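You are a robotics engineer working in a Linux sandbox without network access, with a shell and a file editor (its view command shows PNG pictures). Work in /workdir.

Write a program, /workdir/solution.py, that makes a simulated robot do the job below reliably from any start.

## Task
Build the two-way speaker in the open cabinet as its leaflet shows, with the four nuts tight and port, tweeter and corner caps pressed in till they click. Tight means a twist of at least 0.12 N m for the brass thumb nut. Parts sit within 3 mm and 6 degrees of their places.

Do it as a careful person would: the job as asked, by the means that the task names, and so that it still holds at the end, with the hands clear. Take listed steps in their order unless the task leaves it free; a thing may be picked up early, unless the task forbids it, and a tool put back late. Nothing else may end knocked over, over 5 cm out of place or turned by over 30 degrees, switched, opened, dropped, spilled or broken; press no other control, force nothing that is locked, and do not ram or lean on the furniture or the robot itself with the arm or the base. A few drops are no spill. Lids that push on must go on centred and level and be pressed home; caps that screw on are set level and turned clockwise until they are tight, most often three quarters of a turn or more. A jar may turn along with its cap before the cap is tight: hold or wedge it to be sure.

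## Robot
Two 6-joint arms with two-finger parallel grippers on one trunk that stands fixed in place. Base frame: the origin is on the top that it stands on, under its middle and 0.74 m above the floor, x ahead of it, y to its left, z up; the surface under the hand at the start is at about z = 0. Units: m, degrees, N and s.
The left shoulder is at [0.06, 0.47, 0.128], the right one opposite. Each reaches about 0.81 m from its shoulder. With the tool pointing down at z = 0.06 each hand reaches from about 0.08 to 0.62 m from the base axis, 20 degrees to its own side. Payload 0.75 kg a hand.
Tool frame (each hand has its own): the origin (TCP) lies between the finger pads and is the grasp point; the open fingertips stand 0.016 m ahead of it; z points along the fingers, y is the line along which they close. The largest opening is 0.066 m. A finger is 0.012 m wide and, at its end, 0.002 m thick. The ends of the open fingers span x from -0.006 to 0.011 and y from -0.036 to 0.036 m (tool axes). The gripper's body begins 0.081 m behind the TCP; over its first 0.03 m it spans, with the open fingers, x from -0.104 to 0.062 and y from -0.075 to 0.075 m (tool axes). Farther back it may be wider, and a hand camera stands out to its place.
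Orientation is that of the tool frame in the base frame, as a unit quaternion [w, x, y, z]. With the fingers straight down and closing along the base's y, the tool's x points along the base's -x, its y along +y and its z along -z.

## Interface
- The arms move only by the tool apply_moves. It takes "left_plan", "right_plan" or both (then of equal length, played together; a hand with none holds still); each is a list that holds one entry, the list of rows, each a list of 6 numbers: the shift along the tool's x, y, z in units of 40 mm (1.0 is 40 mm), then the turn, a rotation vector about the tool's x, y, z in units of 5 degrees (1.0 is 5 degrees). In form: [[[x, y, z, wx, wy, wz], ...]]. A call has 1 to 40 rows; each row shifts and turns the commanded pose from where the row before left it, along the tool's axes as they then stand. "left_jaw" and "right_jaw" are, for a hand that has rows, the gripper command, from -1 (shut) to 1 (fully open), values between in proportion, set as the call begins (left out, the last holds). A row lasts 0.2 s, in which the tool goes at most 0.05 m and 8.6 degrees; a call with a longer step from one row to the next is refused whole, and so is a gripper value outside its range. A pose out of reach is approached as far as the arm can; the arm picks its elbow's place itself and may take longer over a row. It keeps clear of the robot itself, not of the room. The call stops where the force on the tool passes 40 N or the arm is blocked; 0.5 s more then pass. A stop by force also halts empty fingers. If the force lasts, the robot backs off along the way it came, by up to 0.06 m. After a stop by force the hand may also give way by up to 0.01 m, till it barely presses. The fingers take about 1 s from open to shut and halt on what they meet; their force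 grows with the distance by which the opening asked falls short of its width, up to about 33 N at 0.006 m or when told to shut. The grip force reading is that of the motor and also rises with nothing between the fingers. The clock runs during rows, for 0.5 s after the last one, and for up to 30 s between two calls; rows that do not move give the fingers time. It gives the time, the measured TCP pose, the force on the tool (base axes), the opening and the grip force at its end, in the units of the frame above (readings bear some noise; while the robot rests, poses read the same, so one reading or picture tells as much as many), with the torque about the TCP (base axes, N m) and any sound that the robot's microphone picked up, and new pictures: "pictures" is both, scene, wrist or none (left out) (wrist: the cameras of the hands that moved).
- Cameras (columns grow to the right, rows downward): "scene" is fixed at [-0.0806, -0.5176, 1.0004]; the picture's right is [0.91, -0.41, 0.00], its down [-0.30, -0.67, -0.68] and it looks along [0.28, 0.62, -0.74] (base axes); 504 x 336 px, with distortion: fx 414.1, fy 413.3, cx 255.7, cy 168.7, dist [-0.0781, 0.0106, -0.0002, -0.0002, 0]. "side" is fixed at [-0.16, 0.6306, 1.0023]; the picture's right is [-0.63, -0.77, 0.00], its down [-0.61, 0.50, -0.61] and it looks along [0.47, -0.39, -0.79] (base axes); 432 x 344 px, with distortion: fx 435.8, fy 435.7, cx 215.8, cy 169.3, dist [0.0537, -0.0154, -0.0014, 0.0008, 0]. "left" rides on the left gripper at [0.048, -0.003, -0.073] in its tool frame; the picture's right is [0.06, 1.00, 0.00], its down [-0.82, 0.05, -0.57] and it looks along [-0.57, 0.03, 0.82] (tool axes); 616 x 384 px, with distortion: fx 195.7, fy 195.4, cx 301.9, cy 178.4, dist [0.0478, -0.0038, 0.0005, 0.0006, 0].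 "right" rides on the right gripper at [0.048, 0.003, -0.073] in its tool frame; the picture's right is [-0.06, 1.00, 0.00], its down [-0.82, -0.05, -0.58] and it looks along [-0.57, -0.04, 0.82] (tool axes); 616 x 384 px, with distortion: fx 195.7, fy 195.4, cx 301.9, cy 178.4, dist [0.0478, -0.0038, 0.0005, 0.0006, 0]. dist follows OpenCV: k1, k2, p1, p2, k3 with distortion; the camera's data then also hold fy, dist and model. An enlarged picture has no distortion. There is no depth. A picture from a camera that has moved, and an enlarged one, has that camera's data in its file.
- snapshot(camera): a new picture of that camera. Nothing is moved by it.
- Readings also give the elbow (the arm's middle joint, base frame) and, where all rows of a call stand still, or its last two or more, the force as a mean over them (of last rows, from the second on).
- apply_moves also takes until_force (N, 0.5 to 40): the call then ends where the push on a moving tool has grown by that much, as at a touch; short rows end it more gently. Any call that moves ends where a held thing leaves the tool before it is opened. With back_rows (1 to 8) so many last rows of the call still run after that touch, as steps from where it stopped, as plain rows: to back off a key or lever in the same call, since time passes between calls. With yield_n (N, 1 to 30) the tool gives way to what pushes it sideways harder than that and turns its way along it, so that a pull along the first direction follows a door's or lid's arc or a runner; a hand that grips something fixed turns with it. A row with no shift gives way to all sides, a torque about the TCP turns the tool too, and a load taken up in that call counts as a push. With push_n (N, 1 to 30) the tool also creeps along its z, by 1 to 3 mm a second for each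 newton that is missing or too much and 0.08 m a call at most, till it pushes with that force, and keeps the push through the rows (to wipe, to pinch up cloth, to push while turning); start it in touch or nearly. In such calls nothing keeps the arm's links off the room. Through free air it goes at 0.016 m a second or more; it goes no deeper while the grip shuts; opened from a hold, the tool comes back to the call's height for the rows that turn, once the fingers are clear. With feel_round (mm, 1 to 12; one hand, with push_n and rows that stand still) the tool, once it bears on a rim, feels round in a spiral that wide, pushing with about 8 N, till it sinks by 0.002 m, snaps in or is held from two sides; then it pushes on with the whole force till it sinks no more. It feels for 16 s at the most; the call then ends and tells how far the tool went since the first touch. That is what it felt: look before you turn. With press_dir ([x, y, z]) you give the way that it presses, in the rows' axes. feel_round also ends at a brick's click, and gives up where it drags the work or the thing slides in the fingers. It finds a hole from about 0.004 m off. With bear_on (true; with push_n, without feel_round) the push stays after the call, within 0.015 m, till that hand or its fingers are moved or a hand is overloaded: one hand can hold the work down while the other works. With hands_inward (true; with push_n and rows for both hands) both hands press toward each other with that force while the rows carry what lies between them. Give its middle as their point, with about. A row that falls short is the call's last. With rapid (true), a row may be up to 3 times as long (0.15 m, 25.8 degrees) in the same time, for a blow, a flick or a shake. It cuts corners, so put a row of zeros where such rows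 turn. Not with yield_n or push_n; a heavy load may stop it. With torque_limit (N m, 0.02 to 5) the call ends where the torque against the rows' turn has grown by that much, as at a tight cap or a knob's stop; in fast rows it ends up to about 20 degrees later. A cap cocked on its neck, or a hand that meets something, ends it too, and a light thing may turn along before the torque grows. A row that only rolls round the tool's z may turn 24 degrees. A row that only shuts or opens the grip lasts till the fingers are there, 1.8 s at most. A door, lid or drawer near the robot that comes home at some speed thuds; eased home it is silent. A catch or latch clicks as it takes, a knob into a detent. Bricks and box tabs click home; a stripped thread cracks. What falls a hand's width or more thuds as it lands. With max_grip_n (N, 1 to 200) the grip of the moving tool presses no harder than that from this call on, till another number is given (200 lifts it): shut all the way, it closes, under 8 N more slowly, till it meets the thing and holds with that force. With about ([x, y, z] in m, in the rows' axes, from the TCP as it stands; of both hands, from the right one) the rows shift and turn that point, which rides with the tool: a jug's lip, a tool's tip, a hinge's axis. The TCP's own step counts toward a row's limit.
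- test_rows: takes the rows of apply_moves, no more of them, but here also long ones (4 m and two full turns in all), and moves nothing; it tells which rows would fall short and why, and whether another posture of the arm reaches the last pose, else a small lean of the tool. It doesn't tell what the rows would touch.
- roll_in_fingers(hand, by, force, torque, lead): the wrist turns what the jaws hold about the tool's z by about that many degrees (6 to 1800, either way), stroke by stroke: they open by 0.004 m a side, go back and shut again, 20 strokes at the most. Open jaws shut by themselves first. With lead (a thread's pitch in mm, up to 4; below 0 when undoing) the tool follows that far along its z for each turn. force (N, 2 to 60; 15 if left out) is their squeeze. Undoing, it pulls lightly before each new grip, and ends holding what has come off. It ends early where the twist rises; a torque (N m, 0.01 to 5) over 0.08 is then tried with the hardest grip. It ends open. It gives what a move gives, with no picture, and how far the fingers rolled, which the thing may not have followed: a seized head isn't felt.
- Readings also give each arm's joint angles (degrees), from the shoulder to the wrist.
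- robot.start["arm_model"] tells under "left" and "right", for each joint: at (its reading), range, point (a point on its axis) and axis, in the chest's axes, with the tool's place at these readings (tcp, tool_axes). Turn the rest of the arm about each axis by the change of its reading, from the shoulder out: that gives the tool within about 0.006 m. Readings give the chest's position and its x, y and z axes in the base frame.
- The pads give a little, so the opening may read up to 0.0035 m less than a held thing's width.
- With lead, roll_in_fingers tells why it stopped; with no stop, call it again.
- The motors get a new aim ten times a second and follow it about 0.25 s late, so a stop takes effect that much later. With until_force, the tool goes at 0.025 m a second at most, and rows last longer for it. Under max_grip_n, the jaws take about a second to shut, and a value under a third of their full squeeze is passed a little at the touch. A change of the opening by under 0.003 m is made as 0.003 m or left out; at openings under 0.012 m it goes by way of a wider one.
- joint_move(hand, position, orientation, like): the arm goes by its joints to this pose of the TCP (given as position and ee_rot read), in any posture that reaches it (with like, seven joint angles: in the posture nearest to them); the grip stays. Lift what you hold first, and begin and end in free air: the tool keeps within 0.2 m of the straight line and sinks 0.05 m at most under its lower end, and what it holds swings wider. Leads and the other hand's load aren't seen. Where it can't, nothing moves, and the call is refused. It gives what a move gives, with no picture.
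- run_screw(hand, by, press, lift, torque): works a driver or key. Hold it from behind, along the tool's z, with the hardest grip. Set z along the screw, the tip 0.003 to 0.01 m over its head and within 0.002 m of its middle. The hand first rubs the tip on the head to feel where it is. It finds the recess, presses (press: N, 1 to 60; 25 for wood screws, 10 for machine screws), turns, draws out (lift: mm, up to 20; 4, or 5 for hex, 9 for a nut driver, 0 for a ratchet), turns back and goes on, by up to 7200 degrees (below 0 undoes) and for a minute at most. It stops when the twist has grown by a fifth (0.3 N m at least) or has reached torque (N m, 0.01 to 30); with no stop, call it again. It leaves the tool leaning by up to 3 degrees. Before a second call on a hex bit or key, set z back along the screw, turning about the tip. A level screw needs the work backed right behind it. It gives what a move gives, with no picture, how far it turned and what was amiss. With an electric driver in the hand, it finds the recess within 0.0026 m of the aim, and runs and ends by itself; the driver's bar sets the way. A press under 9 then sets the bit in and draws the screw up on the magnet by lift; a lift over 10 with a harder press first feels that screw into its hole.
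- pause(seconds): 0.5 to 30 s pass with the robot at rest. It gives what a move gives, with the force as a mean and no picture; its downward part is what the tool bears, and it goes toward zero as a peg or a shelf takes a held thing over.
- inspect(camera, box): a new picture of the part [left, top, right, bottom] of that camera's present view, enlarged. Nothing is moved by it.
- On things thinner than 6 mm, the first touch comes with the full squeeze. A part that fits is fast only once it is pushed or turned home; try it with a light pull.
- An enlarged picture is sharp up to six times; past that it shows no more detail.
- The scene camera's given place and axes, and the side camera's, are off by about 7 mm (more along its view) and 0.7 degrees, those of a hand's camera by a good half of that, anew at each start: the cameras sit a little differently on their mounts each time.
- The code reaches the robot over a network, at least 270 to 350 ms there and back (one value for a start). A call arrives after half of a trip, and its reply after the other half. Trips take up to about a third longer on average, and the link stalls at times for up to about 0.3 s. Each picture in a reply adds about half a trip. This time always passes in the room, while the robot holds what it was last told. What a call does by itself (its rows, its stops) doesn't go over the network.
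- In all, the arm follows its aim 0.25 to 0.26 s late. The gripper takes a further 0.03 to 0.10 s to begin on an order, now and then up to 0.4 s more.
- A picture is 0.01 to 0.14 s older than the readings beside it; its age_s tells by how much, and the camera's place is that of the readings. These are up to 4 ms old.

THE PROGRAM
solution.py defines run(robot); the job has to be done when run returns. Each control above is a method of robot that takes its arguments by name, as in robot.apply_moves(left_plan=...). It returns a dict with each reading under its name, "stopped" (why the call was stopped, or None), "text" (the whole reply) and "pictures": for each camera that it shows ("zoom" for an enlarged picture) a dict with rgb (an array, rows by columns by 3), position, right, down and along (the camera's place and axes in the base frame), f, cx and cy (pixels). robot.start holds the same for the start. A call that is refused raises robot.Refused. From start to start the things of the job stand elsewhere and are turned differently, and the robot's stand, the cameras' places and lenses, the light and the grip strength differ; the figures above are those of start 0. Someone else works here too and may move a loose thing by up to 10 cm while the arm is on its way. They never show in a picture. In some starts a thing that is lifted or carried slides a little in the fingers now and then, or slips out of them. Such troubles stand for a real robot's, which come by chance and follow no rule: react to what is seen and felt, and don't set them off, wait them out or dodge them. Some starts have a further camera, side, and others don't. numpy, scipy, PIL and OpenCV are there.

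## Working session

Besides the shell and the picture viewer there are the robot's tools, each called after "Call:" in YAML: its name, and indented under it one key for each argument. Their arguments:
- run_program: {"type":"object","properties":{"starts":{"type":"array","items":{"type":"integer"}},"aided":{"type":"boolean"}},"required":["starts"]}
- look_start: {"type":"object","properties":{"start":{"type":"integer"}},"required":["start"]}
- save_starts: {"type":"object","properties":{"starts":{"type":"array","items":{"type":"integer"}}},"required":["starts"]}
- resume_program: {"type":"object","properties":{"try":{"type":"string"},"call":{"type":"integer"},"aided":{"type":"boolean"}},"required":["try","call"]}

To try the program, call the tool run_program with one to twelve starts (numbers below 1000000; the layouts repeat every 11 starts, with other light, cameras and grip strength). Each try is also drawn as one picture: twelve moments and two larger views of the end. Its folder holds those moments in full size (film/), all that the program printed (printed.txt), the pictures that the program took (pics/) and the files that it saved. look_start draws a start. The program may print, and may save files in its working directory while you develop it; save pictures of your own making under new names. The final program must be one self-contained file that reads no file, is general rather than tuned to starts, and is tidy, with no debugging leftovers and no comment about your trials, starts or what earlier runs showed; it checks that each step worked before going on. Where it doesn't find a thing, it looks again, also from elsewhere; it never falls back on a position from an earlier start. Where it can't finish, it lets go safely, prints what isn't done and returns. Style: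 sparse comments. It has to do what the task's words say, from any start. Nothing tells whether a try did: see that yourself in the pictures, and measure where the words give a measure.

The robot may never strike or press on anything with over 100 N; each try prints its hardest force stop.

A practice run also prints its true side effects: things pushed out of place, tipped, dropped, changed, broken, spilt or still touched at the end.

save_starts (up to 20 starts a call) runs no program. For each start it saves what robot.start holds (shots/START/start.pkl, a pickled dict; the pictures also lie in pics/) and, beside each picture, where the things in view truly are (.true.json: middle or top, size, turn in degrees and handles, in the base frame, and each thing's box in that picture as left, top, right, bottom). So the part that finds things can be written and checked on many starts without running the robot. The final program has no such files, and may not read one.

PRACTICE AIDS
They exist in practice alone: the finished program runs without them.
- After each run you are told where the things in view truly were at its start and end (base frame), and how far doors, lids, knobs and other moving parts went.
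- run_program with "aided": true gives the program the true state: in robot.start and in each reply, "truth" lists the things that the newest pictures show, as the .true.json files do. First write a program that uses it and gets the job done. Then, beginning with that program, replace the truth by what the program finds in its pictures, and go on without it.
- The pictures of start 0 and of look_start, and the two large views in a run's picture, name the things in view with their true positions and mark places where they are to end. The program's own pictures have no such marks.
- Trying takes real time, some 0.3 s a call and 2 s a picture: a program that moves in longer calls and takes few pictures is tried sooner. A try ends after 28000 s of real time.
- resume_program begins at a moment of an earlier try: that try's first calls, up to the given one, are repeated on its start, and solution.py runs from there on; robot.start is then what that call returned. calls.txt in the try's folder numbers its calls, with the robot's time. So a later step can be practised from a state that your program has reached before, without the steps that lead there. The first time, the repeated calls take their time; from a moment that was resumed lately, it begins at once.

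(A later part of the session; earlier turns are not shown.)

```bash
cd /workdir; cat src/p6_hands.py; cat dev/show.py; cat dev/devlog.py dev/full.py; ls runs | tail -15
```

```text
# ---------------------------------------------------------------- taking and putting down

PAD = 3.
HOVER = 32.
PITCHES = (0, -12, 12, -24, 24, -33, 33, -40, 40, -46, 46, -52)
SKEWS = (0, -12, 12, -24, 24)


def pad_point(kind):
    """The point between the fingertips that goes to the part's hold. A nut has to be on the wrist's axis."""
    return np.array([0 if kind is NUT else PAD, 0, TIP])


def open_width(kind):
    return min(kind.width + (14 if kind.part is BLOCK else 10), FULL_OPENING)


def depth(kind):
    """How far the fingertips go down beside the part."""
    return kind.height - kind.hold[2, 3] if kind is not BAFFLE else 7


def hover(kind):
    return max(HOVER, depth(kind) + 12)


def backed(T, by):
    return shifted(T, -by * T[:3, 2])


class Grasp:
    """A way to take a part: the turn about its upright, a skew of the fingers, and their lean."""

    def __init__(self, arm, spin, skew=0., pitch=0.):
        self.arm, self.spin, self.skew, self.pitch = arm, spin, skew, pitch
        self.cost, self.room = 0., 0.

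    def tool(self, kind, T):
        spin = flat(0, 0, 0, self.spin)
        hold = T @ (kind.hold @ spin if kind.period > np.pi else spin @ kind.hold)
        R = hold[:3, :3] @ downward(self.skew, self.pitch)
        dip = max(np.sin(self.pitch) * (pad_point(kind)[0] - edge) for edge in (-1.8, 8.2))
        return pose(hold[:3, 3] + max(1.2 + dip - hold[2, 3], 0) * UP - R @ pad_point(kind), R)


class Hands(Scout):
    def strain(self, arm, poses):
        """How awkward these poses are for the arm; infinite if it can't take one of them."""
        if not all(arm.reaches(T, 2 * DEG) for T in poses):
            return np.inf
        q = arm.joints(poses[0])
        return abs(q[5]) + abs(q[3]) + 4 * max(50 * DEG - q[2], 0) + 4 * max(25 * DEG - q[4], 0)

    def hand_room(self, T, opening, ignore):
        points = hand_points(opening, np.clip((np.pi - tilt_of(T)) / DEG * 2 - 48, 0, 26))
        swept = np.array([app(backed(T, by), points) for by in (0, 12, HOVER)])
        near = [thing for thing in self.things if thing not in ignore and thing.distance(T[:3, 3]) < 230]
        return min(self.room(swept, near).min(), swept[0, points[:, 2] < -30, 2].min())

    def clutter(self, thing, T):
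        """The share of the ground under the fingertips that didn't look like bare bench."""
        if thing.view is None or thing.kind.hold[2, 3] > 18 or thing.kind is BAFFLE:
            return 0.
        half = open_width(thing.kind) / 2
        points = app(T, [(x, side * (half + y), TIP) for x in (-3, 3, 9) for y in (1, 5) for side in (-1, 1)])
        X = app(inv(thing.view.eye), np.c_[points[:, :2], np.full(len(points), 10)])
        shade = shades(thing.view.sample(thing.view.project(X)[None], .8)[0]) - thing.view.arm.table
        return np.mean((abs(shade[:, 1:]) > (.08, .13)).any(1) & thing.view.shows(X))

    def best_grasp(self, thing, grasps):
        kind = thing.kind
        for grasp in grasps:
            T = grasp.tool(kind, thing.T)
            grasp.cost = self.strain(grasp.arm, [T, shifted(T, 7 * UP), backed(T, hover(kind))])
            if grasp.cost < np.inf:
                grasp.room = self.hand_room(T, open_width(kind), [thing])
                grasp.cost += 1.2 * max(7 - grasp.room, 0) + (abs(grasp.pitch) / 8 + abs(grasp.skew) / 6) / DEG
                grasp.cost += 8 * self.clutter(thing, T)
                grasp.cost += 5 * sum(norm(rotvec(R.T @ T[:3, :3])) < .5 for R in thing.failed)
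        return min((grasp for grasp in grasps if grasp.cost < np.inf), key=lambda grasp: grasp.cost, default=None)

    def useful_grasp(self, thing, room):
        """A grasp with which the left hand can take the part to its seat or, if it has fallen over, tip it up."""
        kind, ways = thing.kind, self.seat_ways
        if kind.righted:
            tip = tilt_of(kind.body @ inv(kind.righted.body))
            ways = [(spin, tip / 2 - 7 * DEG) for spin in kind.turns()]
            ways += [(np.pi, -tip / 2 - 7 * DEG)] * (kind.period > np.pi)
        grasp = self.best_grasp(thing, [Grasp(self.left, spin, 0, pitch) for spin, pitch in ways])
        return grasp if grasp and grasp.room > room and len(thing.failed) < 2 else None

    def any_grasp(self, thing):
        kind = thing.kind
        grasp = self.best_grasp(thing, [Grasp(arm, spin, skew * DEG, pitch * DEG) for arm in (self.left, self.right)
                                        for spin in kind.spins() for skew in (SKEWS if kind.period else (0,))
                                        for pitch in PITCHES])
        if grasp is None or grasp.room < -6:
            raise Trouble(f"the {kind.name} is out of reach")
        return grasp

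    def take(self, thing, grasp):
        """Picks a part up. Says whether the hand holds it."""
        arm, kind = grasp.arm, thing.kind
        self.use(arm)
        self.travel(arm, backed(grasp.tool(kind, thing.T), hover(kind)), opening=open_width(kind))
        before = thing.T
        if not self.sight(arm, thing):
            self.things.remove(thing)
            self.search(kind.part, thing.T[:3, 3])
            return False
        if norm(thing.T[:2, 3] - before[:2, 3]) > 5:
            return False
        T = grasp.tool(kind, thing.T)
        arm.line(backed(T, depth(kind) + 6), 8, rest=1)
        miss = arm.settle(T, pad_point(kind), 1., min(depth(kind) + 1, 6), 3)
        high = (app(arm.tool, pad_point(kind)) - app(T, pad_point(kind)))[2]
        log('take', kind.name, arm.side, 'spin', grasp.spin / DEG, 'pitch', grasp.pitch / DEG, 'room', grasp.room, 'miss', miss, 'high', high)
        if miss > 3.5 or high > 2.5:
            thing.failed.append(T[:3, :3])
            arm.line(backed(T, hover(kind)))
            return False
        tool = Grasp(arm, grasp.spin, 0, grasp.pitch).tool(kind, thing.T) if grasp.skew else arm.tool
        if kind.period <= np.pi:
            thing.T = thing.T @ flat(0, 0, 0, grasp.spin)
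        grip = inv(tool) @ thing.T
        arm.grip = shifted(grip, [0, -app(grip, kind.hold[:3, 3])[1], 0])
        arm.jaws(0)
        log('shut', arm.opening, arm.reply[arm.side + '_finger_force'])
        if self.grips(arm, kind):
            arm.held = thing
            self.things.remove(thing)
            arm.line(shifted(arm.tool, 7 * UP), 4)
            arm.line(self.raised(arm, arm.tool, arm.tool[2, 3] + 22), 10, rest=1)
            if self.grips(arm, kind) and self.sight_held(arm, 2.):
                return True
            arm.line(shifted(T, UP), 6)
            self.things.append(thing)
            arm.held = None
        thing.failed.append(T[:3, :3])
        thing.examined = False
        arm.jaws(open_width(kind))
        arm.line(backed(T, hover(kind)))
        return False

    def grips(self, arm, kind):
        return -(12 if kind.part is BLOCK else 5) < arm.opening - kind.width < 2.5

    def sight_held(self, arm, doubt=1.):
        """Measures how the part sits in the fingers. It may have slid, or swung about the line between them."""
        thing, frames = arm.held, [inv(arm.mount)]
        model = plain(thing.kind.edges)
        view = self.look(arm, thing.corners(arm.tool @ arm.grip, 2 * doubt), 1)
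        spread = np.array([.8, .8, .5, .025, .025, .012 if thing.kind.period else .001]) * doubt
        found = fit([view], model, arm.grip, spread, 1.5 * doubt, frames)
        if found.share < .7:
            swings = [pose((PAD, 0, TIP - 2), turn(1, angle * DEG)) @ pose((-PAD, 0, 2 - TIP))
                      for angle in (0, -10, 10, -22, 22, -36, 36)]
            others = [locate([view], model, swing @ arm.grip, np.maximum(spread, [3, 3, 3, .05, .05, 0]), 2, frames)
                      for swing in swings]
            other = max(others, key=lambda entry: entry.share)
            found = other if other.share > found.share + .1 else found
        keep('held', view, grip=found.T, guess=arm.grip, kind=thing.kind.name, stance=thing.kind.part.stances.index(thing.kind))
        log('held', thing.kind.name, found.share, found.count, gap(arm.grip, found.T)[:3], gap(arm.grip, found.T)[3:] / DEG)
        if found.share > .5:
            arm.grip = found.T
        return found.share > .5

    def check_held(self, arm):
        if not (self.grips(arm, arm.held.kind) and self.sight_held(arm)):
            raise Setback(f"the {arm.held.kind.name} is not where it was in the fingers")

    def let_go(self, arm, opening):
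        arm.jaws(opening)
        arm.held = None

    def free_place(self, arm):
        """A place for the held part from which the left hand can take it as it needs to."""
        thing, kind = arm.held, arm.held.kind
        grid = lattice((110, -90), (500, 530 - np.max(kind.shape)), 20).reshape(-1, 3)
        foot = np.array([(x, y, 4) for scale in (1, .5) for x, y in outline(np.multiply(kind.shape, scale), count=24)])
        away = norm(grid - thing.T[:3, 3])
        far = np.maximum(norm(grid[:, :2] - self.left.shoulder[:2]) - 460, 0) / 25 + away / 300
        far += np.maximum(norm(grid[:, :2] - arm.shoulder[:2]) - 560, 0) / 25 + 6 * (away < 60) * bool(thing.failed)
        places = [] if thing.failed or kind.part in self.upset and kind.part.stances[1:] else [(0, thing.T)]
        for yaw in np.arange(0, 360, 30) * DEG:
            room = self.room(grid[:, None] + app(flat(0, 0, 0, yaw), foot), self.things + self.rests).min(1)
            cost = far + np.maximum(35 - np.minimum(room, self.cabinet.distance(grid + 4 * UP) - 70), 0) / 3
            places += [(cost[k], flat(*grid[k, :2], 0, yaw)) for k in np.flatnonzero(room > 6)]
        best, weighed = (np.inf, None), 0
        for cost, T in sorted(places, key=lambda place: place[0])[:3000]:
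            tool = T @ inv(arm.grip)
            if cost < best[0]:
                cost += self.strain(arm, [tool, shifted(tool, 25 * UP)])
            if cost < best[0]:
                cost += 2 * max(8 - self.hand_room(tool, open_width(kind), []), 0)
            if cost < best[0]:
                extra = self.regrasp_cost(kind, T)
                weighed += extra < 100
                best = min(best, (cost + extra, T), key=lambda place: place[0])
            if kind.righted and weighed > 50:
                break
        if best[1] is None:
            raise Trouble("there is no free place on the bench")
        return best[1]

    def regrasp_cost(self, kind, T):
        """How hard it is to take a part up from there. One that lies on its side may roll a little first."""
        grasp = self.useful_grasp(Thing(kind, T), 4)
        if not grasp or not kind.righted:
            return 0 if grasp else 100
        rolled = [self.useful_grasp(Thing(kind, T @ flat(0, 9 * side, 0, .1 * side)), 2.5) for side in (-1, 1)]
        return grasp.cost + max(14 - grasp.room, 0) / 2 + 8 * rolled.count(None)

    def set_down(self, arm):
        thing, T = arm.held, self.free_place(arm)
        self.travel(arm, shifted(T, 22 * UP) @ inv(arm.grip))
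        self.sight_held(arm)
        if arm.opening < 3:
            raise Setback(f"the {thing.kind.name} is gone from the fingers")
        arm.line(shifted(T, 4 * UP) @ inv(arm.grip), 6)
        arm.line(shifted(T, -.7 * UP) @ inv(arm.grip), 1.5)
        rest = arm.tool @ arm.grip
        log('set down', thing.kind.name, rest[:3, 3])
        self.let_go(arm, max(open_width(thing.kind), arm.opening + 11))
        self.things.append(Thing(thing.kind, pose((*rest[:2, 3], T[2, 3]), T[:3, :3])))
        arm.line(backed(arm.tool, hover(thing.kind)), 10)

    def recover(self):
        """Empties the hands after a setback, and looks for what has fallen."""
        for arm in (self.left, self.right):
            thing = arm.held
            arm.jaws(0 if thing else arm.opening)
            if thing and arm.opening > 3:
                self.set_down(arm)
            elif thing:
                arm.held = None
                self.search(thing.kind.part, arm.tool[:3, 3])

    def fetch(self, kind):
        """Gets a part of this kind into the left hand, held in one of the ways that reach its seat."""
        for attempt in range(18):
            if not self.loose(kind):
                self.search(kind)
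            thing = min(self.loose(kind), key=lambda thing: norm(thing.T[:2, 3] - self.left.shoulder[:2]))
            if kind in self.upset and kind.stances[1:] and not (thing.examined or self.examine(thing)):
                self.search(kind, thing.T[:3, 3])
                continue
            useful = self.useful_grasp(thing, 2.5)
            grasp = useful or self.any_grasp(thing)
            arm, stance = grasp.arm, thing.kind
            if not self.take(thing, grasp):
                continue
            if not stance.righted and arm is self.left and not grasp.skew and (grasp.spin, grasp.pitch) in self.seat_ways:
                return
            if useful:
                arm.grip = arm.grip @ stance.body @ inv(stance.righted.body)
                arm.held = Thing(stance.righted, thing.T)
            self.set_down(arm)
        raise Trouble(f"the {kind.name} could not be picked up")
# usage: show.py cols scale run:call[,call...]   draws kept views with their fits
exec(open('/workdir/dev/off.py').read())
RAW=os.environ.get('RAW')
def overlay(f,sc=1):
    v=load(f); d=v.d; nm=os.path.basename(f)[:-4]
    k=NAMES[d['kind']].stances[d.get('stance',0)] if 'kind' in d else None
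    if RAW: im=cv2.resize(v.image[:,:,::-1].copy(),None,fx=sc,fy=sc)
    elif 'held' in nm: im=draw(v,d['grip'],k.edges,frame=inv(v.arm.mount),sc=sc)
    elif 'speaker' in nm:
        B=Builder(FakeRobot); B.fitted=[Thing(NAMES[n],T) for n,T in d['fitted']]; im=draw(v,d['T'],B.speaker_edges,sc=sc)
    elif 'post' in d: im=draw(v,d['T'],globals()[d['post']],sc=sc)
    elif 'kind' in d: im=draw(v,d['T'],k.likeness if 'examine' in nm else k.edges,sc=sc)
    else: im=cv2.resize(v.image[:,:,::-1].copy(),None,fx=sc,fy=sc)
    cv2.putText(im,f.split('/')[-3][4:]+' '+nm,(4,14),0,.5,(0,255,255),1); return im
if __name__=='__main__':
    fs=[]
    for arg in sys.argv[3:]:
        run,calls=arg.split(':'); run=glob.glob(f'/workdir/runs/{run}')[0]
        for c in calls.split(','): fs+=sorted(glob.glob(f'{run}/k/{int(c):04d}_*'))
    tile([overlay(f) for f in fs],int(sys.argv[1]),float(sys.argv[2]))


import pickle, time, traceback, os
np.set_printoptions(precision=2, suppress=True, linewidth=200)
_LOG = open('log.txt', 'a')
_T0 = time.time()
_N = dict(keep=0, calls=0, t=0.)
def log(*a):
    print('[%d %.0fs]' % (_N['calls'], _N['t']), *[round(float(v), 2) if isinstance(v, (float, np.floating)) else v for v in a], file=_LOG, flush=True)
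def keep(name, view, **more):
    a = view.arm
    d = dict(jpg=cv2.imencode('.png', view.image)[1], f=view.f, centre=view.centre, k=view.k, stated=view.stated, eye=view.eye, screens=view.screens, **more)
    if a: d.update(side=a.side, opening=view.opening, mount=a.mount, offset=a.offset, base=a.base, stated_mount=a.stated_mount, table=a.table)
    os.makedirs('k', exist_ok=True)
    pickle.dump(d, open('k/%04d_%s.pkl' % (_N['calls'], name), 'wb'))
class Spy:
    def __init__(self, robot): self._r = robot; self.start = robot.start; self.Refused = robot.Refused
    def __getattr__(self, name):
        def call(**k):
            r = getattr(self._r, name)(**k); _N['calls'] += 1; _N['t'] = r.get('time', _N['t'])
            extra = {key: v for key, v in r.items() if not key.startswith(('left', 'right', 'chest')) and not key.startswith(('stopped in', 'stops so')) and key not in ('time', 'pictures', 'text', 'truth') and v}
            if extra: log('  ~', name, str(extra)[:400])
            return r
        return call
def save_state(B, tag):
    arms = {a.side: dict(base=a.base, offset=a.offset, mount=a.mount, stated_mount=a.stated_mount, command=a.command, table=a.table, grip=a.grip, held=a.held and a.held.kind.name, mount_samples=a.mount_samples[:8]) for a in (B.left, B.right)}
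    os.makedirs('st', exist_ok=True)
    pickle.dump(dict(arms=arms, leaflet=B.leaflet.__dict__, things=[(t.kind.name, t.T) for t in B.things], fitted=[(t.kind.name, t.T) for t in B.fitted], scene_error=B.scene_error, rests=[t.T for t in B.rests], calls=_N['calls'], pics=B.robot.start['pictures']), open('st/%04d_%s.pkl' % (_N['calls'], tag), 'wb'))
    log('=== state', tag, 'wall', round(time.time() - _T0))
def load_state(B, f):
    d = pickle.load(open(f, 'rb')); names = {k.name: k for k in KIT + [CABINET]}
    for a in (B.left, B.right):
        s = d['arms'][a.side]; a.__dict__.update(s); a.held = s['held'] and Thing(names[s['held']], np.eye(4))
    B.leaflet.__dict__.update(d['leaflet']); B.things = [Thing(names[n], T) for n, T in d['things']]; B.cabinet = B.things[0]
    B.fitted = [Thing(names[n], T) for n, T in d['fitted']]; B.scene_error = d.get('scene_error'); B.rests = [Thing(BAFFLE, T) for T in d.get('rests', [])]; B.cabinet.height = 110 if B.has(BAFFLE) else 97; _N['calls'] = d['calls']
def resumed(robot, f):
    f = __import__('glob').glob('/workdir/runs/' + f)[0]
    start = dict(robot.pause(seconds=.5)); start['pictures'] = pickle.load(open(f, 'rb'))['pics']; robot.start = start
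    B = Builder(robot); load_state(B, f); _N['calls'] += 1
    return B
real_run = run
def run(robot):
    try: main(Spy(robot))
    except Exception: log(traceback.format_exc()[-900:]); print('EXC')
def main(robot):
    prepare, install = Builder.prepare, Builder.install
    def p(B): prepare(B); save_state(B, 'survey')
    def i(B, seat):
        try: install(B, seat)
        except Trouble as t: log('TROUBLE', t); raise
        save_state(B, seat.kind.name.split()[-1])
    Builder.prepare, Builder.install = p, i
    try: real_run(robot)
    finally: Builder.prepare, Builder.install = prepare, install
026_start48
026_start49
026_start50
028_start40
028_start41
028_start44
028_start45
028_start48
028_start49
028_start51
028_start52
028_start902
028_start909
028_start917
028_start919
```

```bash
cd /workdir; grep -v "settle" runs/028_start41/log.txt | awk '/=== state baffle/{f=1} f' | cut -c1-220 | head -70
```

```text
[278 513s] === state baffle wall 506
[281 525s] sight tweeter 0.99 75 [0.41 0.32 0.51]
[291 541s] take tweeter right spin 45.0 pitch -12.0 room 64.15 miss 1.32 high 0.93
[292 543s] shut 48.8 27.0
[294 546s]   ~ apply_moves {'stopped': 'stopped in row 4 (right hand): the held thing left the tool; the commanded pose is now the measured one'}
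[294 546s] SETBACK the tweeter slipped out of the fingers
[298 551s] identify tweeter [(2.87, array([ 537., -104.]))]
[299 551s] watch 5 0.48 141 [ 0.31 -0.56 -0.  ] [ 0.    0.   -0.12]
[300 551s] watch 119 0.56 166 [ 0.69  0.01 -0.33] [-0.    0.   -0.21]
[303 565s] speaker 0.7 160 [-1.02  0.47 -0.01] [ 0.   -0.    0.21]
[306 579s] examine tweeter [(0, 88, 0.85), (1, -91, 0.31), (2, -120, 0.23), (3, -134, 0.25)] [ 537.5  -104.09]
[308 584s] sight tweeter 0.99 75 [ 0.03 -0.32  0.07]
[315 595s] take tweeter right spin 45.0 pitch -12.0 room 49.76 miss 0.65 high 1.14
[316 597s] shut 48.4 26.7
[319 600s] held tweeter 0.99 66 [ 0.08 -0.01  0.13] [-0.31  0.15 -0.  ]
[321 610s] held tweeter 0.99 66 [-0.01  0.03  0.09] [ 0.07 -0.05 -0.  ]
[323 613s] set down tweeter [108.84 129.94  -1.73]
[328 628s] examine tweeter [(0, 93, 0.86), (1, -118, 0.28), (2, -126, 0.24), (3, -130, 0.26)] [108.4  130.17]
[330 633s] sight tweeter 0.99 73 [-0.17  0.25 -0.11]
[337 645s] take tweeter left spin 270.0 pitch 0.0 room 22.09 miss 1.18 high 0.68
[338 646s] shut 48.4 26.7
[341 649s] held tweeter 1.0 68 [ 0.07  0.27 -0.32] [0.43 0.09 0.  ]
[342 654s]   ~ apply_moves {'stopped': 'stopped in row 15 (left hand): the held thing left the tool; the commanded pose is now the measured one'}
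[342 654s] SETBACK the tweeter slipped out of the fingers
[345 660s] identify tweeter []
[345 660s] fallen tweeter [(0.8, 1, array([210., 261.])), (0.55, 3, array([220., 260.])), (0.51, 3, array([193., 137.]))]
[347 664s] examine tweeter [(2, -117, 0.25), (1, -164, 0.12), (0, -197, 0.06), (3, -198, 0.09)] [216.58 255.35]
[350 677s] examine tweeter [(2, -102, 0.32), (1, -146, 0.16), (3, -177, 0.1), (0, -186, 0.1)] [215.89 268.65]
[353 689s] examine tweeter [(2, -113, 0.27), (1, -164, 0.16), (0, -188, 0.09), (3, -220, 0.03)] [214.71 255.45]
[355 696s] examine tweeter [(2, -124, 0.21), (1, -182, 0.06), (0, -194, 0.07), (3, -195, 0.1)] [207.38 143.53]
[358 708s] examine tweeter [(2, -100, 0.21), (1, -173, 0.13), (0, -182, 0.1), (3, -191, 0.1)] [204.92 134.64]
[361 721s] examine tweeter [(2, -117, 0.21), (1, -172, 0.14), (3, -200, 0.08), (0, -203, 0.05)] [202.96 134.64]
[363 726s] identify tweeter []
[363 726s] fallen tweeter [(0.7, 1, array([237., 263.])), (0.47, 1, array([382., 268.])), (0.42, 3, array([225., 260.]))]
[365 730s] examine tweeter [(2, -162, 0.06), (1, -177, 0.1), (0, -184, 0.1), (3, -193, 0.1)] [242.37 253.31]
[368 742s] examine tweeter [(1, -136, 0.16), (2, -139, 0.22), (0, -168, 0.15), (3, -169, 0.08)] [225.76 263.05]
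[371 754s] examine tweeter [(2, -110, 0.25), (1, -169, 0.14), (0, -173, 0.13), (3, -200, 0.07)] [240.45 257.76]
[373 760s] examine tweeter [(2, -136, 0.06), (1, -171, 0.09), (0, -189, 0.06), (3, -212, 0.05)] [393.01 258.24]
[376 771s] examine tweeter [(2, -143, 0.14), (1, -162, 0.15), (0, -176, 0.13), (3, -188, 0.07)] [395.16 264.48]
[379 782s] examine tweeter [(2, -180, 0.07), (1, -192, 0.05), (0, -197, 0.06), (3, -999, 0.0)] [383.61 269.91]
[381 788s] identify tweeter []
[381 788s] fallen tweeter [(0.79, 1, array([211., 263.])), (0.76, 1, array([196., 140.])), (0.54, 3, array([217., 261.])), (0.53, 3, array([172., 140.]))]
[383 792s] examine tweeter [(2, -146, 0.18), (1, -164, 0.1), (0, -193, 0.07), (3, -206, 0.06)] [202.68 258.25]
[386 804s] examine tweeter [(2, -95, 0.34), (1, -174, 0.12), (3, -176, 0.11), (0, -194, 0.08)] [215.59 267.02]
[389 817s] examine tweeter [(2, -130, 0.2), (1, -177, 0.13), (0, -188, 0.09), (3, -212, 0.05)] [224.32 265.03]
[391 823s] examine tweeter [(2, -140, 0.21), (1, -140, 0.17), (0, -194, 0.07), (3, -200, 0.07)] [205.57 149.31]
[394 835s] examine tweeter [(2, -124, 0.2), (1, -172, 0.11), (0, -186, 0.1), (3, -195, 0.1)] [205.54 135.32]
[397 848s] examine tweeter [(2, -129, 0.19), (1, -183, 0.13), (0, -198, 0.06), (3, -202, 0.08)] [206.75 133.97]
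[399 854s] examine tweeter [(1, -169, 0.06), (0, -192, 0.06), (2, -192, 0.04), (3, -210, 0.04)] [184.22 136.82]
[402 866s] examine tweeter [(2, -162, 0.05), (1, -180, 0.09), (0, -999, 0.0), (3, -999, 0.0)] [171.9  145.33]
[405 878s] examine tweeter [(1, -127, 0.24), (2, -152, 0.07), (0, -176, 0.07), (3, -204, 0.07)] [182.5  141.17]
[407 884s] identify tweeter []
[407 884s] fallen tweeter [(0.76, 1, array([207.,  95.])), (0.7, 1, array([328., -25.])), (0.56, 1, array([367., 102.])), (0.68, 3, array([331., -37.])), (0.55, 3, array([191.,  82.])), (0.44, 3, array([379.,  97.]))]
[409 889s] examine tweeter [(2, -127, 0.15), (1, -189, 0.08), (0, -999, 0.0), (3, -999, 0.0)] [219.2   92.67]
[412 901s] examine tweeter [(2, -168, 0.05), (1, -187, 0.08), (0, -198, 0.06), (3, -202, 0.05)] [206.7   94.19]
[415 913s] examine tweeter [(2, -180, 0.09), (1, -199, 0.11), (3, -208, 0.06), (0, -999, 0.0)] [210.8 107.1]
[418 925s] examine tweeter [(2, -124, 0.15), (1, -134, 0.23), (0, -152, 0.14), (3, -179, 0.13)] [336.88 -16.29]
[421 937s] examine tweeter [(2, -123, 0.2), (1, -134, 0.19), (0, -168, 0.14), (3, -177, 0.14)] [326.71 -12.1 ]
[424 950s] examine tweeter [(2, -124, 0.22), (1, -142, 0.16), (0, -172, 0.09), (3, -184, 0.12)] [330.46 -12.08]
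[427 962s] examine tweeter [(1, -152, 0.22), (2, -166, 0.06), (3, -195, 0.08), (0, -199, 0.05)] [367.6   93.76]
[430 975s] examine tweeter [(3, -154, 0.08), (2, -164, 0.09), (1, -180, 0.06), (0, -192, 0.08)] [367.65  89.95]
[433 987s] examine tweeter [(1, -162, 0.17), (2, -166, 0.06), (0, -184, 0.1), (3, -190, 0.09)] [363.84  84.9 ]
[457 1033s] leaflet 212.0 0.56 99 [548.95 217.47   1.18] -0.3
[457 1033s] identify woofer [(3.0, array([358.,  25.]))]
[457 1033s] identify tweeter []
[457 1033s] identify port [(2.26, array([339., -82.]))]
[457 1033s] identify thumb nut [(2.85, array([89., 29.])), (2.82, array([507., 132.])), (2.8, array([412., -62.])), (2.62, array([617., -86.]))]
[457 1033s] identify washer [(3.0, array([208., -51.])), (2.84, array([136.,  67.])), (2.81, array([125., -29.])), (2.74, array([202.,  20.]))]
[457 1033s] identify corner cap [(2.89, array([143., 232.])), (2.89, array([178., 298.])), (2.89, array([523., 497.])), (2.87, array([242., 475.]))]
[457 1033s] fallen tweeter [(0.66, 1, array([26., 16.])), (0.59, 1, array([ 22., -25.])), (0.66, 1, array([413., 122.])), (0.65, 1, array([14., 25.])), (0.52, 1, array([ 26., 373.])), (0.48, 1, array([102., 389.])), (0.8
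```

```bash
cd /workdir; grep -v "settle" runs/028_start917/log.txt | awk '/=== state woofer/{f=1} f' | grep -E "speaker|state|SETB|TROU|watch|post|seat " | cut -c1-200 | head -70
```

```text
[383 682s] === state woofer wall 724
[399 710s] speaker 0.73 99 [0.5  0.49 0.  ] [ 0.   -0.    0.42]
[400 710s] post 1.0 32 [0.41 0.61 0.  ]
[414 732s] speaker 0.8 118 [-0.43 -0.77 -0.  ] [ 0.   -0.    0.01]
[415 732s] seat both 0.95 [0.45 0.64 0.  ] 0.95 [0.33 0.62 0.37]
[415 732s] seat washer 0.95 61 [0.45 0.64 0.  ] [-0. -0.  0.]
[415 732s] === state washer wall 776
[446 792s] speaker 0.56 58 [-0.55  0.9   0.01] [-0.   -0.    0.07]
[447 792s] post 0.91 29 [ 0.31 -0.11 -0.  ]
[463 817s] speaker 0.58 60 [-0.6  -0.08  0.01] [-0.   -0.   -0.03]
[464 817s] post 0.94 30 [ 0.29 -0.13 -0.  ]
[474 832s] speaker 0.55 57 [-0.31  0.17  0.01] [-0.   -0.   -0.01]
[475 832s] post 0.88 28 [ 0.26 -0.18 -0.  ]
[492 859s] speaker 0.55 60 [-0.38  0.14  0.01] [-0.   -0.   -0.06]
[493 859s] seat both 1.0 [0.44 0.43 0.  ] 0.98 [0.4  0.42 0.16]
[493 859s] seat washer 1.0 64 [0.44 0.43 0.  ] [-0. -0.  0.]
[493 859s] === state washer wall 948
[530 934s] speaker 0.6 99 [ 0.01 -0.32 -0.02] [-0.    0.   -0.58]
[531 934s] post 0.91 29 [-0.02 -0.32  0.  ]
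[548 961s] speaker 0.66 90 [ 0.3   0.68 -0.01] [-0. -0.  0.]
[549 961s] seat both 0.94 [-0.85  0.07  0.  ] 0.94 [-0.89  0.08  0.22]
[549 961s] seat washer 0.94 60 [-0.85  0.07  0.  ] [ 0. -0.  0.]
[549 961s] === state washer wall 1036
[586 1031s] speaker 0.44 78 [ 0.26 -0.02 -0.01] [-0.   -0.    0.39]
[587 1031s] watch 5 0.78 257 [ 0.26 -0.32 -0.  ] [-0.   -0.    0.12]
[589 1036s] speaker 0.88 246 [-0.32  0.14 -0.  ] [-0.   -0.   -0.02]
[592 1039s] speaker 0.42 76 [ 0.34  0.1  -0.01] [-0.   -0.    0.17]
[593 1039s] watch 5 0.8 270 [ 0.26 -0.16 -0.  ] [-0.   -0.    0.08]
[595 1044s] speaker 0.88 242 [-0.25  0.06 -0.  ] [-0.   -0.   -0.08]
[598 1047s] speaker 0.44 79 [ 0.49  0.29 -0.01] [-0.   -0.    0.39]
[599 1047s] watch 5 0.77 258 [ 0.27  0.01 -0.  ] [-0.   -0.    0.03]
[601 1051s] speaker 0.85 234 [-0.19  0.03 -0.01] [-0.   -0.   -0.06]
[604 1055s] speaker 0.43 77 [ 0.36  0.15 -0.01] [-0.  -0.   0.4]
[605 1055s] watch 5 0.78 260 [ 0.18 -0.05 -0.  ] [-0.   -0.    0.13]
[607 1059s] speaker 0.88 242 [-0.22  0.01 -0.  ] [-0.   -0.   -0.12]
[607 1059s] SETBACK the washer could not be lined up with its place
[616 1074s] watch 5 0.71 234 [ 0.31 -0.39 -0.  ] [-0.   -0.    0.06]
[618 1078s] speaker 0.86 283 [-0.37  0.48 -0.01] [-0.   -0.   -0.06]
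[644 1120s] speaker 0.45 82 [ 0.54 -0.34  0.  ] [-0.    0.    0.42]
[645 1120s] watch 5 0.81 275 [ 0.27 -0.11 -0.  ] [-0.   -0.    0.14]
[647 1125s] speaker 0.86 238 [-0.22 -0.16 -0.  ] [-0.   -0.   -0.14]
[650 1128s] speaker 0.41 73 [ 0.29  0.21 -0.  ] [-0.    0.    0.49]
[651 1128s] watch 5 0.76 252 [ 0.27  0.18 -0.  ] [-0.   -0.    0.03]
[653 1133s] speaker 0.88 244 [-0.25 -0.01 -0.  ] [-0.   -0.   -0.02]
[656 1136s] speaker 0.44 78 [ 0.39 -0.14 -0.  ] [-0.    0.    0.35]
[657 1136s] watch 5 0.79 261 [ 0.25 -0.03 -0.  ] [-0.   -0.    0.03]
[659 1140s] speaker 0.88 247 [-0.21 -0.02 -0.  ] [-0.   -0.   -0.04]
[662 1144s] speaker 0.42 76 [ 0.5  -0.08 -0.01] [-0.    0.    0.42]
[663 1144s] watch 5 0.78 258 [ 0.17  0.1  -0.  ] [-0.   -0.    0.05]
[665 1148s] speaker 0.85 234 [-0.22  0.1  -0.  ] [-0.   -0.   -0.05]
[665 1148s] SETBACK the washer could not be lined up with its place
[674 1164s] watch 5 0.67 294 [ 0.39 -0.47 -0.  ] [-0.   -0.    0.15]
[676 1168s] speaker 0.85 282 [-0.1   0.32 -0.  ] [-0.   -0.   -0.17]
[689 1190s] speaker 0.51 91 [ 0.07 -0.35  0.  ] [0.   0.   0.36]
[690 1190s] post 0.97 31 [0.43 0.84 0.  ]
[706 1215s] speaker 0.39 70 [-0.6  -0.4  -0.01] [-0.   -0.    0.08]
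[707 1215s] watch 5 0.78 260 [-0.65 -0.61 -0.  ] [-0.   -0.   -0.19]
[709 1219s] speaker 0.86 237 [-0.21  0.08 -0.  ] [-0.   -0.   -0.11]
[712 1222s] speaker 0.4 72 [ 0.39 -0.03 -0.  ] [-0.   -0.    0.39]
[713 1222s] watch 5 0.79 262 [ 0.22 -0.09 -0.  ] [-0.  -0.   0.1]
[715 1227s] speaker 0.88 244 [-0.27  0.05 -0.  ] [-0.   -0.   -0.09]
[718 1230s] speaker 0.42 76 [ 0.61 -0.32 -0.01] [-0.    0.    0.27]
[719 1230s] watch 5 0.79 265 [ 0.23 -0.02 -0.  ] [-0.   -0.    0.13]
[721 1235s] speaker 0.89 245 [-0.3  0.1 -0. ] [-0.   -0.   -0.11]
[724 1238s] speaker 0.44 78 [ 0.61  0.13 -0.01] [-0.   -0.    0.33]
[725 1238s] watch 5 0.78 257 [ 0.39 -0.12 -0.  ] [-0.   -0.    0.07]
[727 1243s] speaker 0.87 239 [-0.17  0.04 -0.  ] [-0.  -0.  -0.1]
[727 1243s] SETBACK the washer could not be lined up with its place
[736 1257s] watch 5 0.7 307 [ 0.23 -0.25 -0.  ] [-0.   -0.    0.15]
[738 1262s] speaker 0.85 282 [-0.44  0.5  -0.  ] [-0.   -0.   -0.13]
```

```bash
cd /workdir; python3 dev/show.py 1 1.6 028_start917:586 && cp /tmp/m.png /tmp/m1.png; grep -c "left the tool" runs/02[68]*/log.txt | tr '\n' ' '; echo; grep -h -B1 "left the tool" runs/02[68]*/log.txt | cut -c1-150 | grep -v "^--" | head -80
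```

```text
runs/026_start40/log.txt:0 runs/026_start41/log.txt:0 runs/026_start42/log.txt:0 runs/026_start43/log.txt:0 runs/026_start44/log.txt:0 runs/026_start45/log.txt:0 runs/026_start46/log.txt:0 runs/026_start47/log.txt:0 runs/026_start48/log.txt:1 runs/026_start49/log.txt:0 runs/026_start50/log.txt:1 runs/028_start40/log.txt:0 runs/028_start41/log.txt:2 runs/028_start44/log.txt:0 runs/028_start45/log.txt:0 runs/028_start48/log.txt:1 runs/028_start49/log.txt:0 runs/028_start51/log.txt:0 runs/028_start52/log.txt:0 runs/028_start902/log.txt:1 runs/028_start909/log.txt:0 runs/028_start917/log.txt:0 runs/028_start919/log.txt:0 
[1021 1925s]   settle [-0.11  0.64 -0.47] [ 0.03 -0.07  0.01  0.03 -0.15  0.08] [ 46.71  17.49  87.38   0.39  74.39 149.1 ]
[1029 1934s]   ~ apply_moves {'stopped': 'stopped in row 1 (left hand): the held thing left the tool; the commanded pose is now the measured one'}
[260 493s] held baffle 0.86 62 [ 2.43  0.38 -0.63] [ 4.09 -5.95  2.11]
[261 496s]   ~ apply_moves {'stopped': 'stopped in row 4 (left hand): the held thing left the tool; the commanded pose is now the measured one'}
[292 543s] shut 48.8 27.0
[294 546s]   ~ apply_moves {'stopped': 'stopped in row 4 (right hand): the held thing left the tool; the commanded pose is now the measured one'}
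[341 649s] held tweeter 1.0 68 [ 0.07  0.27 -0.32] [0.43 0.09 0.  ]
[342 654s]   ~ apply_moves {'stopped': 'stopped in row 15 (left hand): the held thing left the tool; the commanded pose is now the measured one'}
[663 1219s] held thumb nut 1.0 40 [-1.03  0.15  0.46] [-0.1   0.43 -0.  ]
[664 1222s]   ~ apply_moves {'stopped': 'stopped in row 6 (right hand): the held thing left the tool; the commanded pose is now the measured one'}
[462 823s] held washer 0.92 35 [-0.36  0.16  0.55] [-0.2   0.21  0.  ]
[463 829s]   ~ apply_moves {'stopped': 'stopped in row 21 (left hand): the held thing left the tool; the commanded pose is now the measured one', 'hea
```

View /tmp/m1.png

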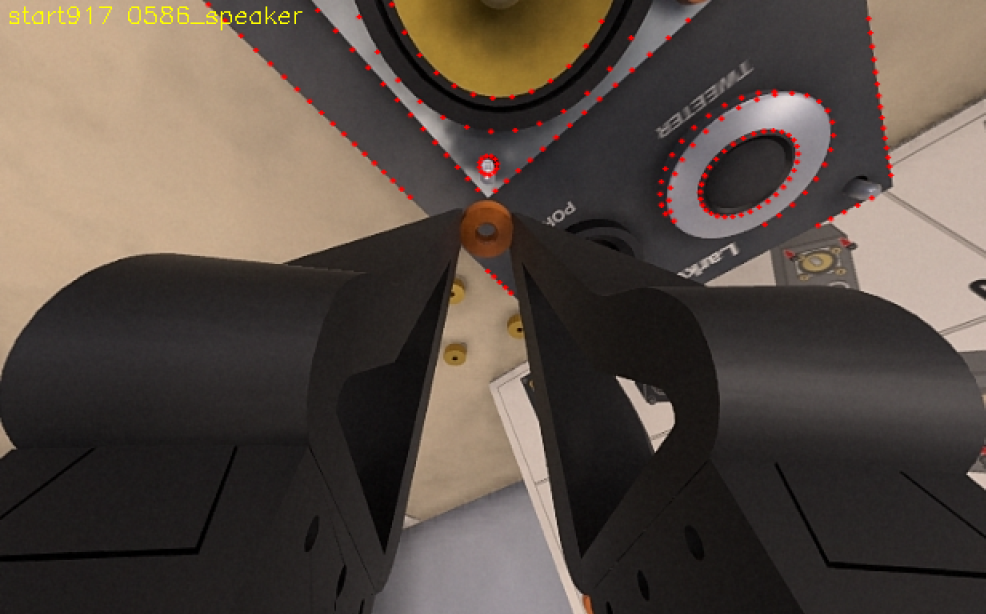

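```bash
cd /workdir; cat dev/off.py; cat dev/ed.py; cat build.sh; cat dev/final.py
```

```text
# offline harness: loads the src parts and rebuilds views from kept pickles
import sys,glob,pickle,os,time
for f in sorted(glob.glob('/workdir/src/p*.py')): exec(compile(open(f).read(),f,'exec'))
np.set_printoptions(precision=2,suppress=True,linewidth=200)
def log(*a): pass
def keep(*a,**k): pass
class FakeRobot: start=pickle.load(open('/workdir/shots/0/start.pkl','rb'))
def load(f):
    d=pickle.load(open(f,'rb')); v=View.__new__(View)
    v.image=d['rgb'] if 'rgb' in d else cv2.imdecode(d['jpg'],1); v.size=np.array(v.image.shape[1::-1]); v.f,v.centre,v.k,v.stated=d['f'],d['centre'],d['k'],d['stated']; v.blurs={}; v.screens=d.get('screens',[]); v.arm=None; v.d=d
    if 'side' in d:
        v.arm=Arm(FakeRobot,d['side']); v.arm.mount,v.arm.offset,v.arm.stated_mount=d['mount'],d['offset'],d['stated_mount']; v.opening=d['opening']; v.arm.base=d.get('base',np.eye(4)); v.arm.table=d.get('table')
    return v
def draw(v,T,model,im=None,sc=1,col=(0,0,255),frame=None):
    if im is None: im=cv2.resize(v.image[:,:,::-1].copy(),None,fx=sc,fy=sc,interpolation=cv2.INTER_CUBIC)
    C=(inv(v.eye) if frame is None else frame)@T; E=visible_edges(v,C,model)
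    for p in v.project(app(C,E[:,:3])): cv2.circle(im,(int((p[0]+.5)*sc*16-8),int((p[1]+.5)*sc*16-8)),16,col,-1,cv2.LINE_AA,4)
    return im
def tile(ims,nc,sc=1,out='/tmp/m.png'):
    h=max(i.shape[0] for i in ims); w=max(i.shape[1] for i in ims); M=np.zeros((-(-len(ims)//nc)*h,nc*w,3),np.uint8)
    for k,i in enumerate(ims): M[k//nc*h:k//nc*h+i.shape[0],k%nc*w:k%nc*w+i.shape[1]]=i
    cv2.imwrite(out,cv2.resize(M,None,fx=sc,fy=sc,interpolation=cv2.INTER_AREA))
KINDS={'cabinet':CABINET,'board':BOARD,'block':BLOCK,'brace':BRACE,'baffle':BAFFLE,'tweeter':TWEETER,'tube':PORT,'woofer':WOOFER,'washer':WASHER,'nut':NUT,'cap':CAP}
SURVEYS=['/workdir/runs/009_start7']+[f'/workdir/runs/010_start{k}' for k in(0,3,5,6,8,9)]
def truths(tr):
    return [Thing(KINDS[t['name'].split()[-1]],flat(t['centre'][0]*1000,t['centre'][1]*1000,12 if 'baffle' in t['name'] else 0,t['yaw']*DEG)) for t in tr if t['name'].split()[-1] in KINDS]

NAMES={k.name:k for k in KIT+[CABINET]}
def sub(f,*pairs):
    f='/workdir/'+f; s=open(f).read()
    for a,b in pairs:
        assert s.count(a)>=1,(f,a); s=s.replace(a,b)
    open(f,'w').write(s)
def span(f,a,b,new):
    f='/workdir/'+f; s=open(f).read(); i=s.index(a); j=s.index(b,i+1) if b else len(s)
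    open(f,'w').write(s[:i]+new+s[j:])
#!/bin/bash
cd /workdir; cat src/p*.py dev/devlog.py dev/$1.py > solution.py; python3 -m py_compile solution.py
import glob, re, ast
s = ''.join(open(f).read() for f in sorted(glob.glob('/workdir/src/p*.py')))
s = ''.join(l for l in s.splitlines(True) if not re.match(r"\s*(log|keep)\('", l))
s = re.sub(r'\n+(# -{20,} .*)\n+', r'\n\n\n\1\n\n', s)
tree = ast.parse(s)
assert not [n.lineno for n in ast.walk(tree) if isinstance(n, ast.Call) and isinstance(n.func, ast.Name) and n.func.id in ('log', 'keep', 'open')]
open('/workdir/solution.py', 'w').write(s)
print(len(s.splitlines()), 'lines; longest', max(map(len, s.splitlines())))
```

```bash
cd /workdir; for r in runs/028_*; do echo -n "$(basename $r): "; awk '/=== state/{if(n>0) printf "%s:%d ", $5, n; n=0} /not in/{n++} /SETBACK/{printf "(S) "} END{print ""}' $r/log.txt; done; awk '/=== state block/{c++} c>=2' runs/028_start49/log.txt | head -40 | cut -c1-170
```

```text
028_start40: washer:1 
028_start41: baffle:1 (S) (S) 
028_start44: baffle:1 tweeter:1 woofer:1 
028_start45: (S) washer:1 
028_start48: (S) nut:1 
028_start49: (S) (S) (S) 
028_start51: 
028_start52: (S) (S) washer:1 washer:1 
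028_start902: washer:1 (S) 
028_start909: washer:1 
028_start917: washer:2 (S) (S) (S) (S) (S) (S) (S) (S) (S) (S) 
028_start919: (S) 
[207 398s] === state block wall 359
[209 406s] sight brace 1.0 65 [ 0.97  0.2  -0.17]
[213 413s]   settle [2.66 1.07 1.18] [ 0.12 -0.11  0.43  0.04  0.06  0.36] [ 0.21 25.41 92.4  -3.21 63.4  76.18]
[216 418s]   settle [2.84 0.17 0.73] [-0.03  0.16 -0.11  0.11  0.86  0.28] [ 0.06 25.68 91.86 -3.13 64.2  76.1 ]
[219 423s]   settle [-0.75 -0.04 -0.18] [ 0.08  0.09 -0.19 -0.19  0.06 -0.21] [ 0.17 25.61 91.78 -3.44 63.4  75.61]
[219 423s] take brace left spin 0.0 pitch 0.0 room 59.59 miss 0.75 high 0.18
[220 424s] shut 10.8 33.3
[223 427s] held brace 1.0 48 [-0.82 -0.01  0.81] [-0.13  0.49 -0.4 ]
[225 437s] held brace 0.79 38 [-0.02 -0.01  0.16] [-0.01  0.3  -0.07]
[226 437s] speaker 1.0 66 [-0.06 -0.27 -0.  ] [ 0.   -0.    0.02]
[229 441s] held brace 0.92 44 [-0.   -0.02  0.05] [ 0.03  0.08 -0.  ]
[232 447s]   settle [0.63 0.09 0.61] [-0.02 -0.22  0.45  0.17 -0.47  0.02] [ 41.21  14.88  92.75  -2.31  72.43 -57.41]
[233 449s] lower 24.5 [ 1.25 -0.36  2.27] [0.0, -1.9, 4.7] 10.8
[234 449s] held brace 0.8 37 [-1.37  0.09  0.28] [0.11 5.62 0.  ]
[234 449s] not in
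[238 456s] held brace 0.79 37 [-0.02 -0.    0.25] [-0.07  0.34  0.09]
[239 456s] speaker 1.0 63 [-0.8  -1.04  0.02] [-0.    0.   -0.16]
[242 461s] held brace 0.89 41 [-0.14 -0.01  0.08] [-0.02 -0.01  0.02]
[245 466s]   settle [ 0.42  0.8  -1.07] [ 0.01  0.01 -0.22  0.2   0.27 -0.17] [ 38.62  12.73  95.89   3.23  68.73 -62.46]
[248 470s]   settle [-1.59 -0.77 -2.74] [-0.01 -0.18 -0.31 -0.41  0.25  0.62] [ 38.59  12.54  95.8    2.62  68.71 -61.67]
[251 475s]   settle [-0.35  1.01 -0.19] [ 0.09  0.03 -0.08 -0.01 -0.13  0.23] [ 38.69  12.75  96.03   3.02  68.33 -62.07]
[252 477s] lower 24.5 [1.97 0.06 3.52] [2.9, -5.4, 7.2] 10.8
[252 477s] not in
[256 483s] held brace 0.81 39 [ 0.27 -0.02  0.05] [0.08 2.05 0.07]
[256 483s] SETBACK the brace hangs askew in the fingers
[259 492s] held brace 0.94 45 [-0.    0.01 -0.14] [ 0.    0.78 -0.02]
[261 496s] set down brace [453.7  368.36   6.09]
[265 500s] watch 5 0.96 192 [-0.27 -0.69 -0.  ] [-0.   -0.   -0.17]
[267 504s] speaker 0.98 99 [-0.08  0.01 -0.  ] [-0.    0.    0.01]
[269 508s] sight brace 0.68 42 [-2.64 -0.02  0.17]
[273 516s]   settle [ 0.07 -0.12  0.34] [ 0.03 -0.01  0.09 -0.09 -0.12  0.23] [ 15.74  18.53 103.51  -3.4   58.82  12.11]
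[273 516s] take brace left spin 0.0 pitch 0.0 room 28.0 miss 0.14 high -0.34
[274 517s] shut 10.8 33.2
[277 520s] held brace 0.72 33 [-0.77  0.12  2.89] [-0.33  3.46 -0.06]
[279 526s] held brace 0.89 39 [-0.28  1.84  1.95] [4.89 2.35 0.25]
[280 526s] speaker 0.97 62 [-0.12 -0.01  0.01] [-0.    0.    0.09]
[283 531s] held brace 0.84 37 [ 0.15 -0.07  0.1 ] [-0.11  0.32 -0.05]
[286 537s]   settle [-0.93  0.56 -1.22] [-0.01  0.01 -0.26 -0.01  0.1  -0.11] [ 37.51  15.36  92.86   4.62  73.32 -63.61]
[289 541s]   settle [-1.64 -1.86 -0.12] [-0.12 -0.14  0.15 -0.4  -0.24  0.35] [ 37.4   15.21  93.27   4.23  72.99 -63.15]
[292 546s]   settle [-0.66  1.44 -0.18] [ 0.13  0.15 -0.26 -0.06 -0.04  0.5 ] [ 37.66  15.5   92.87   4.58  73.18 -62.99]
```

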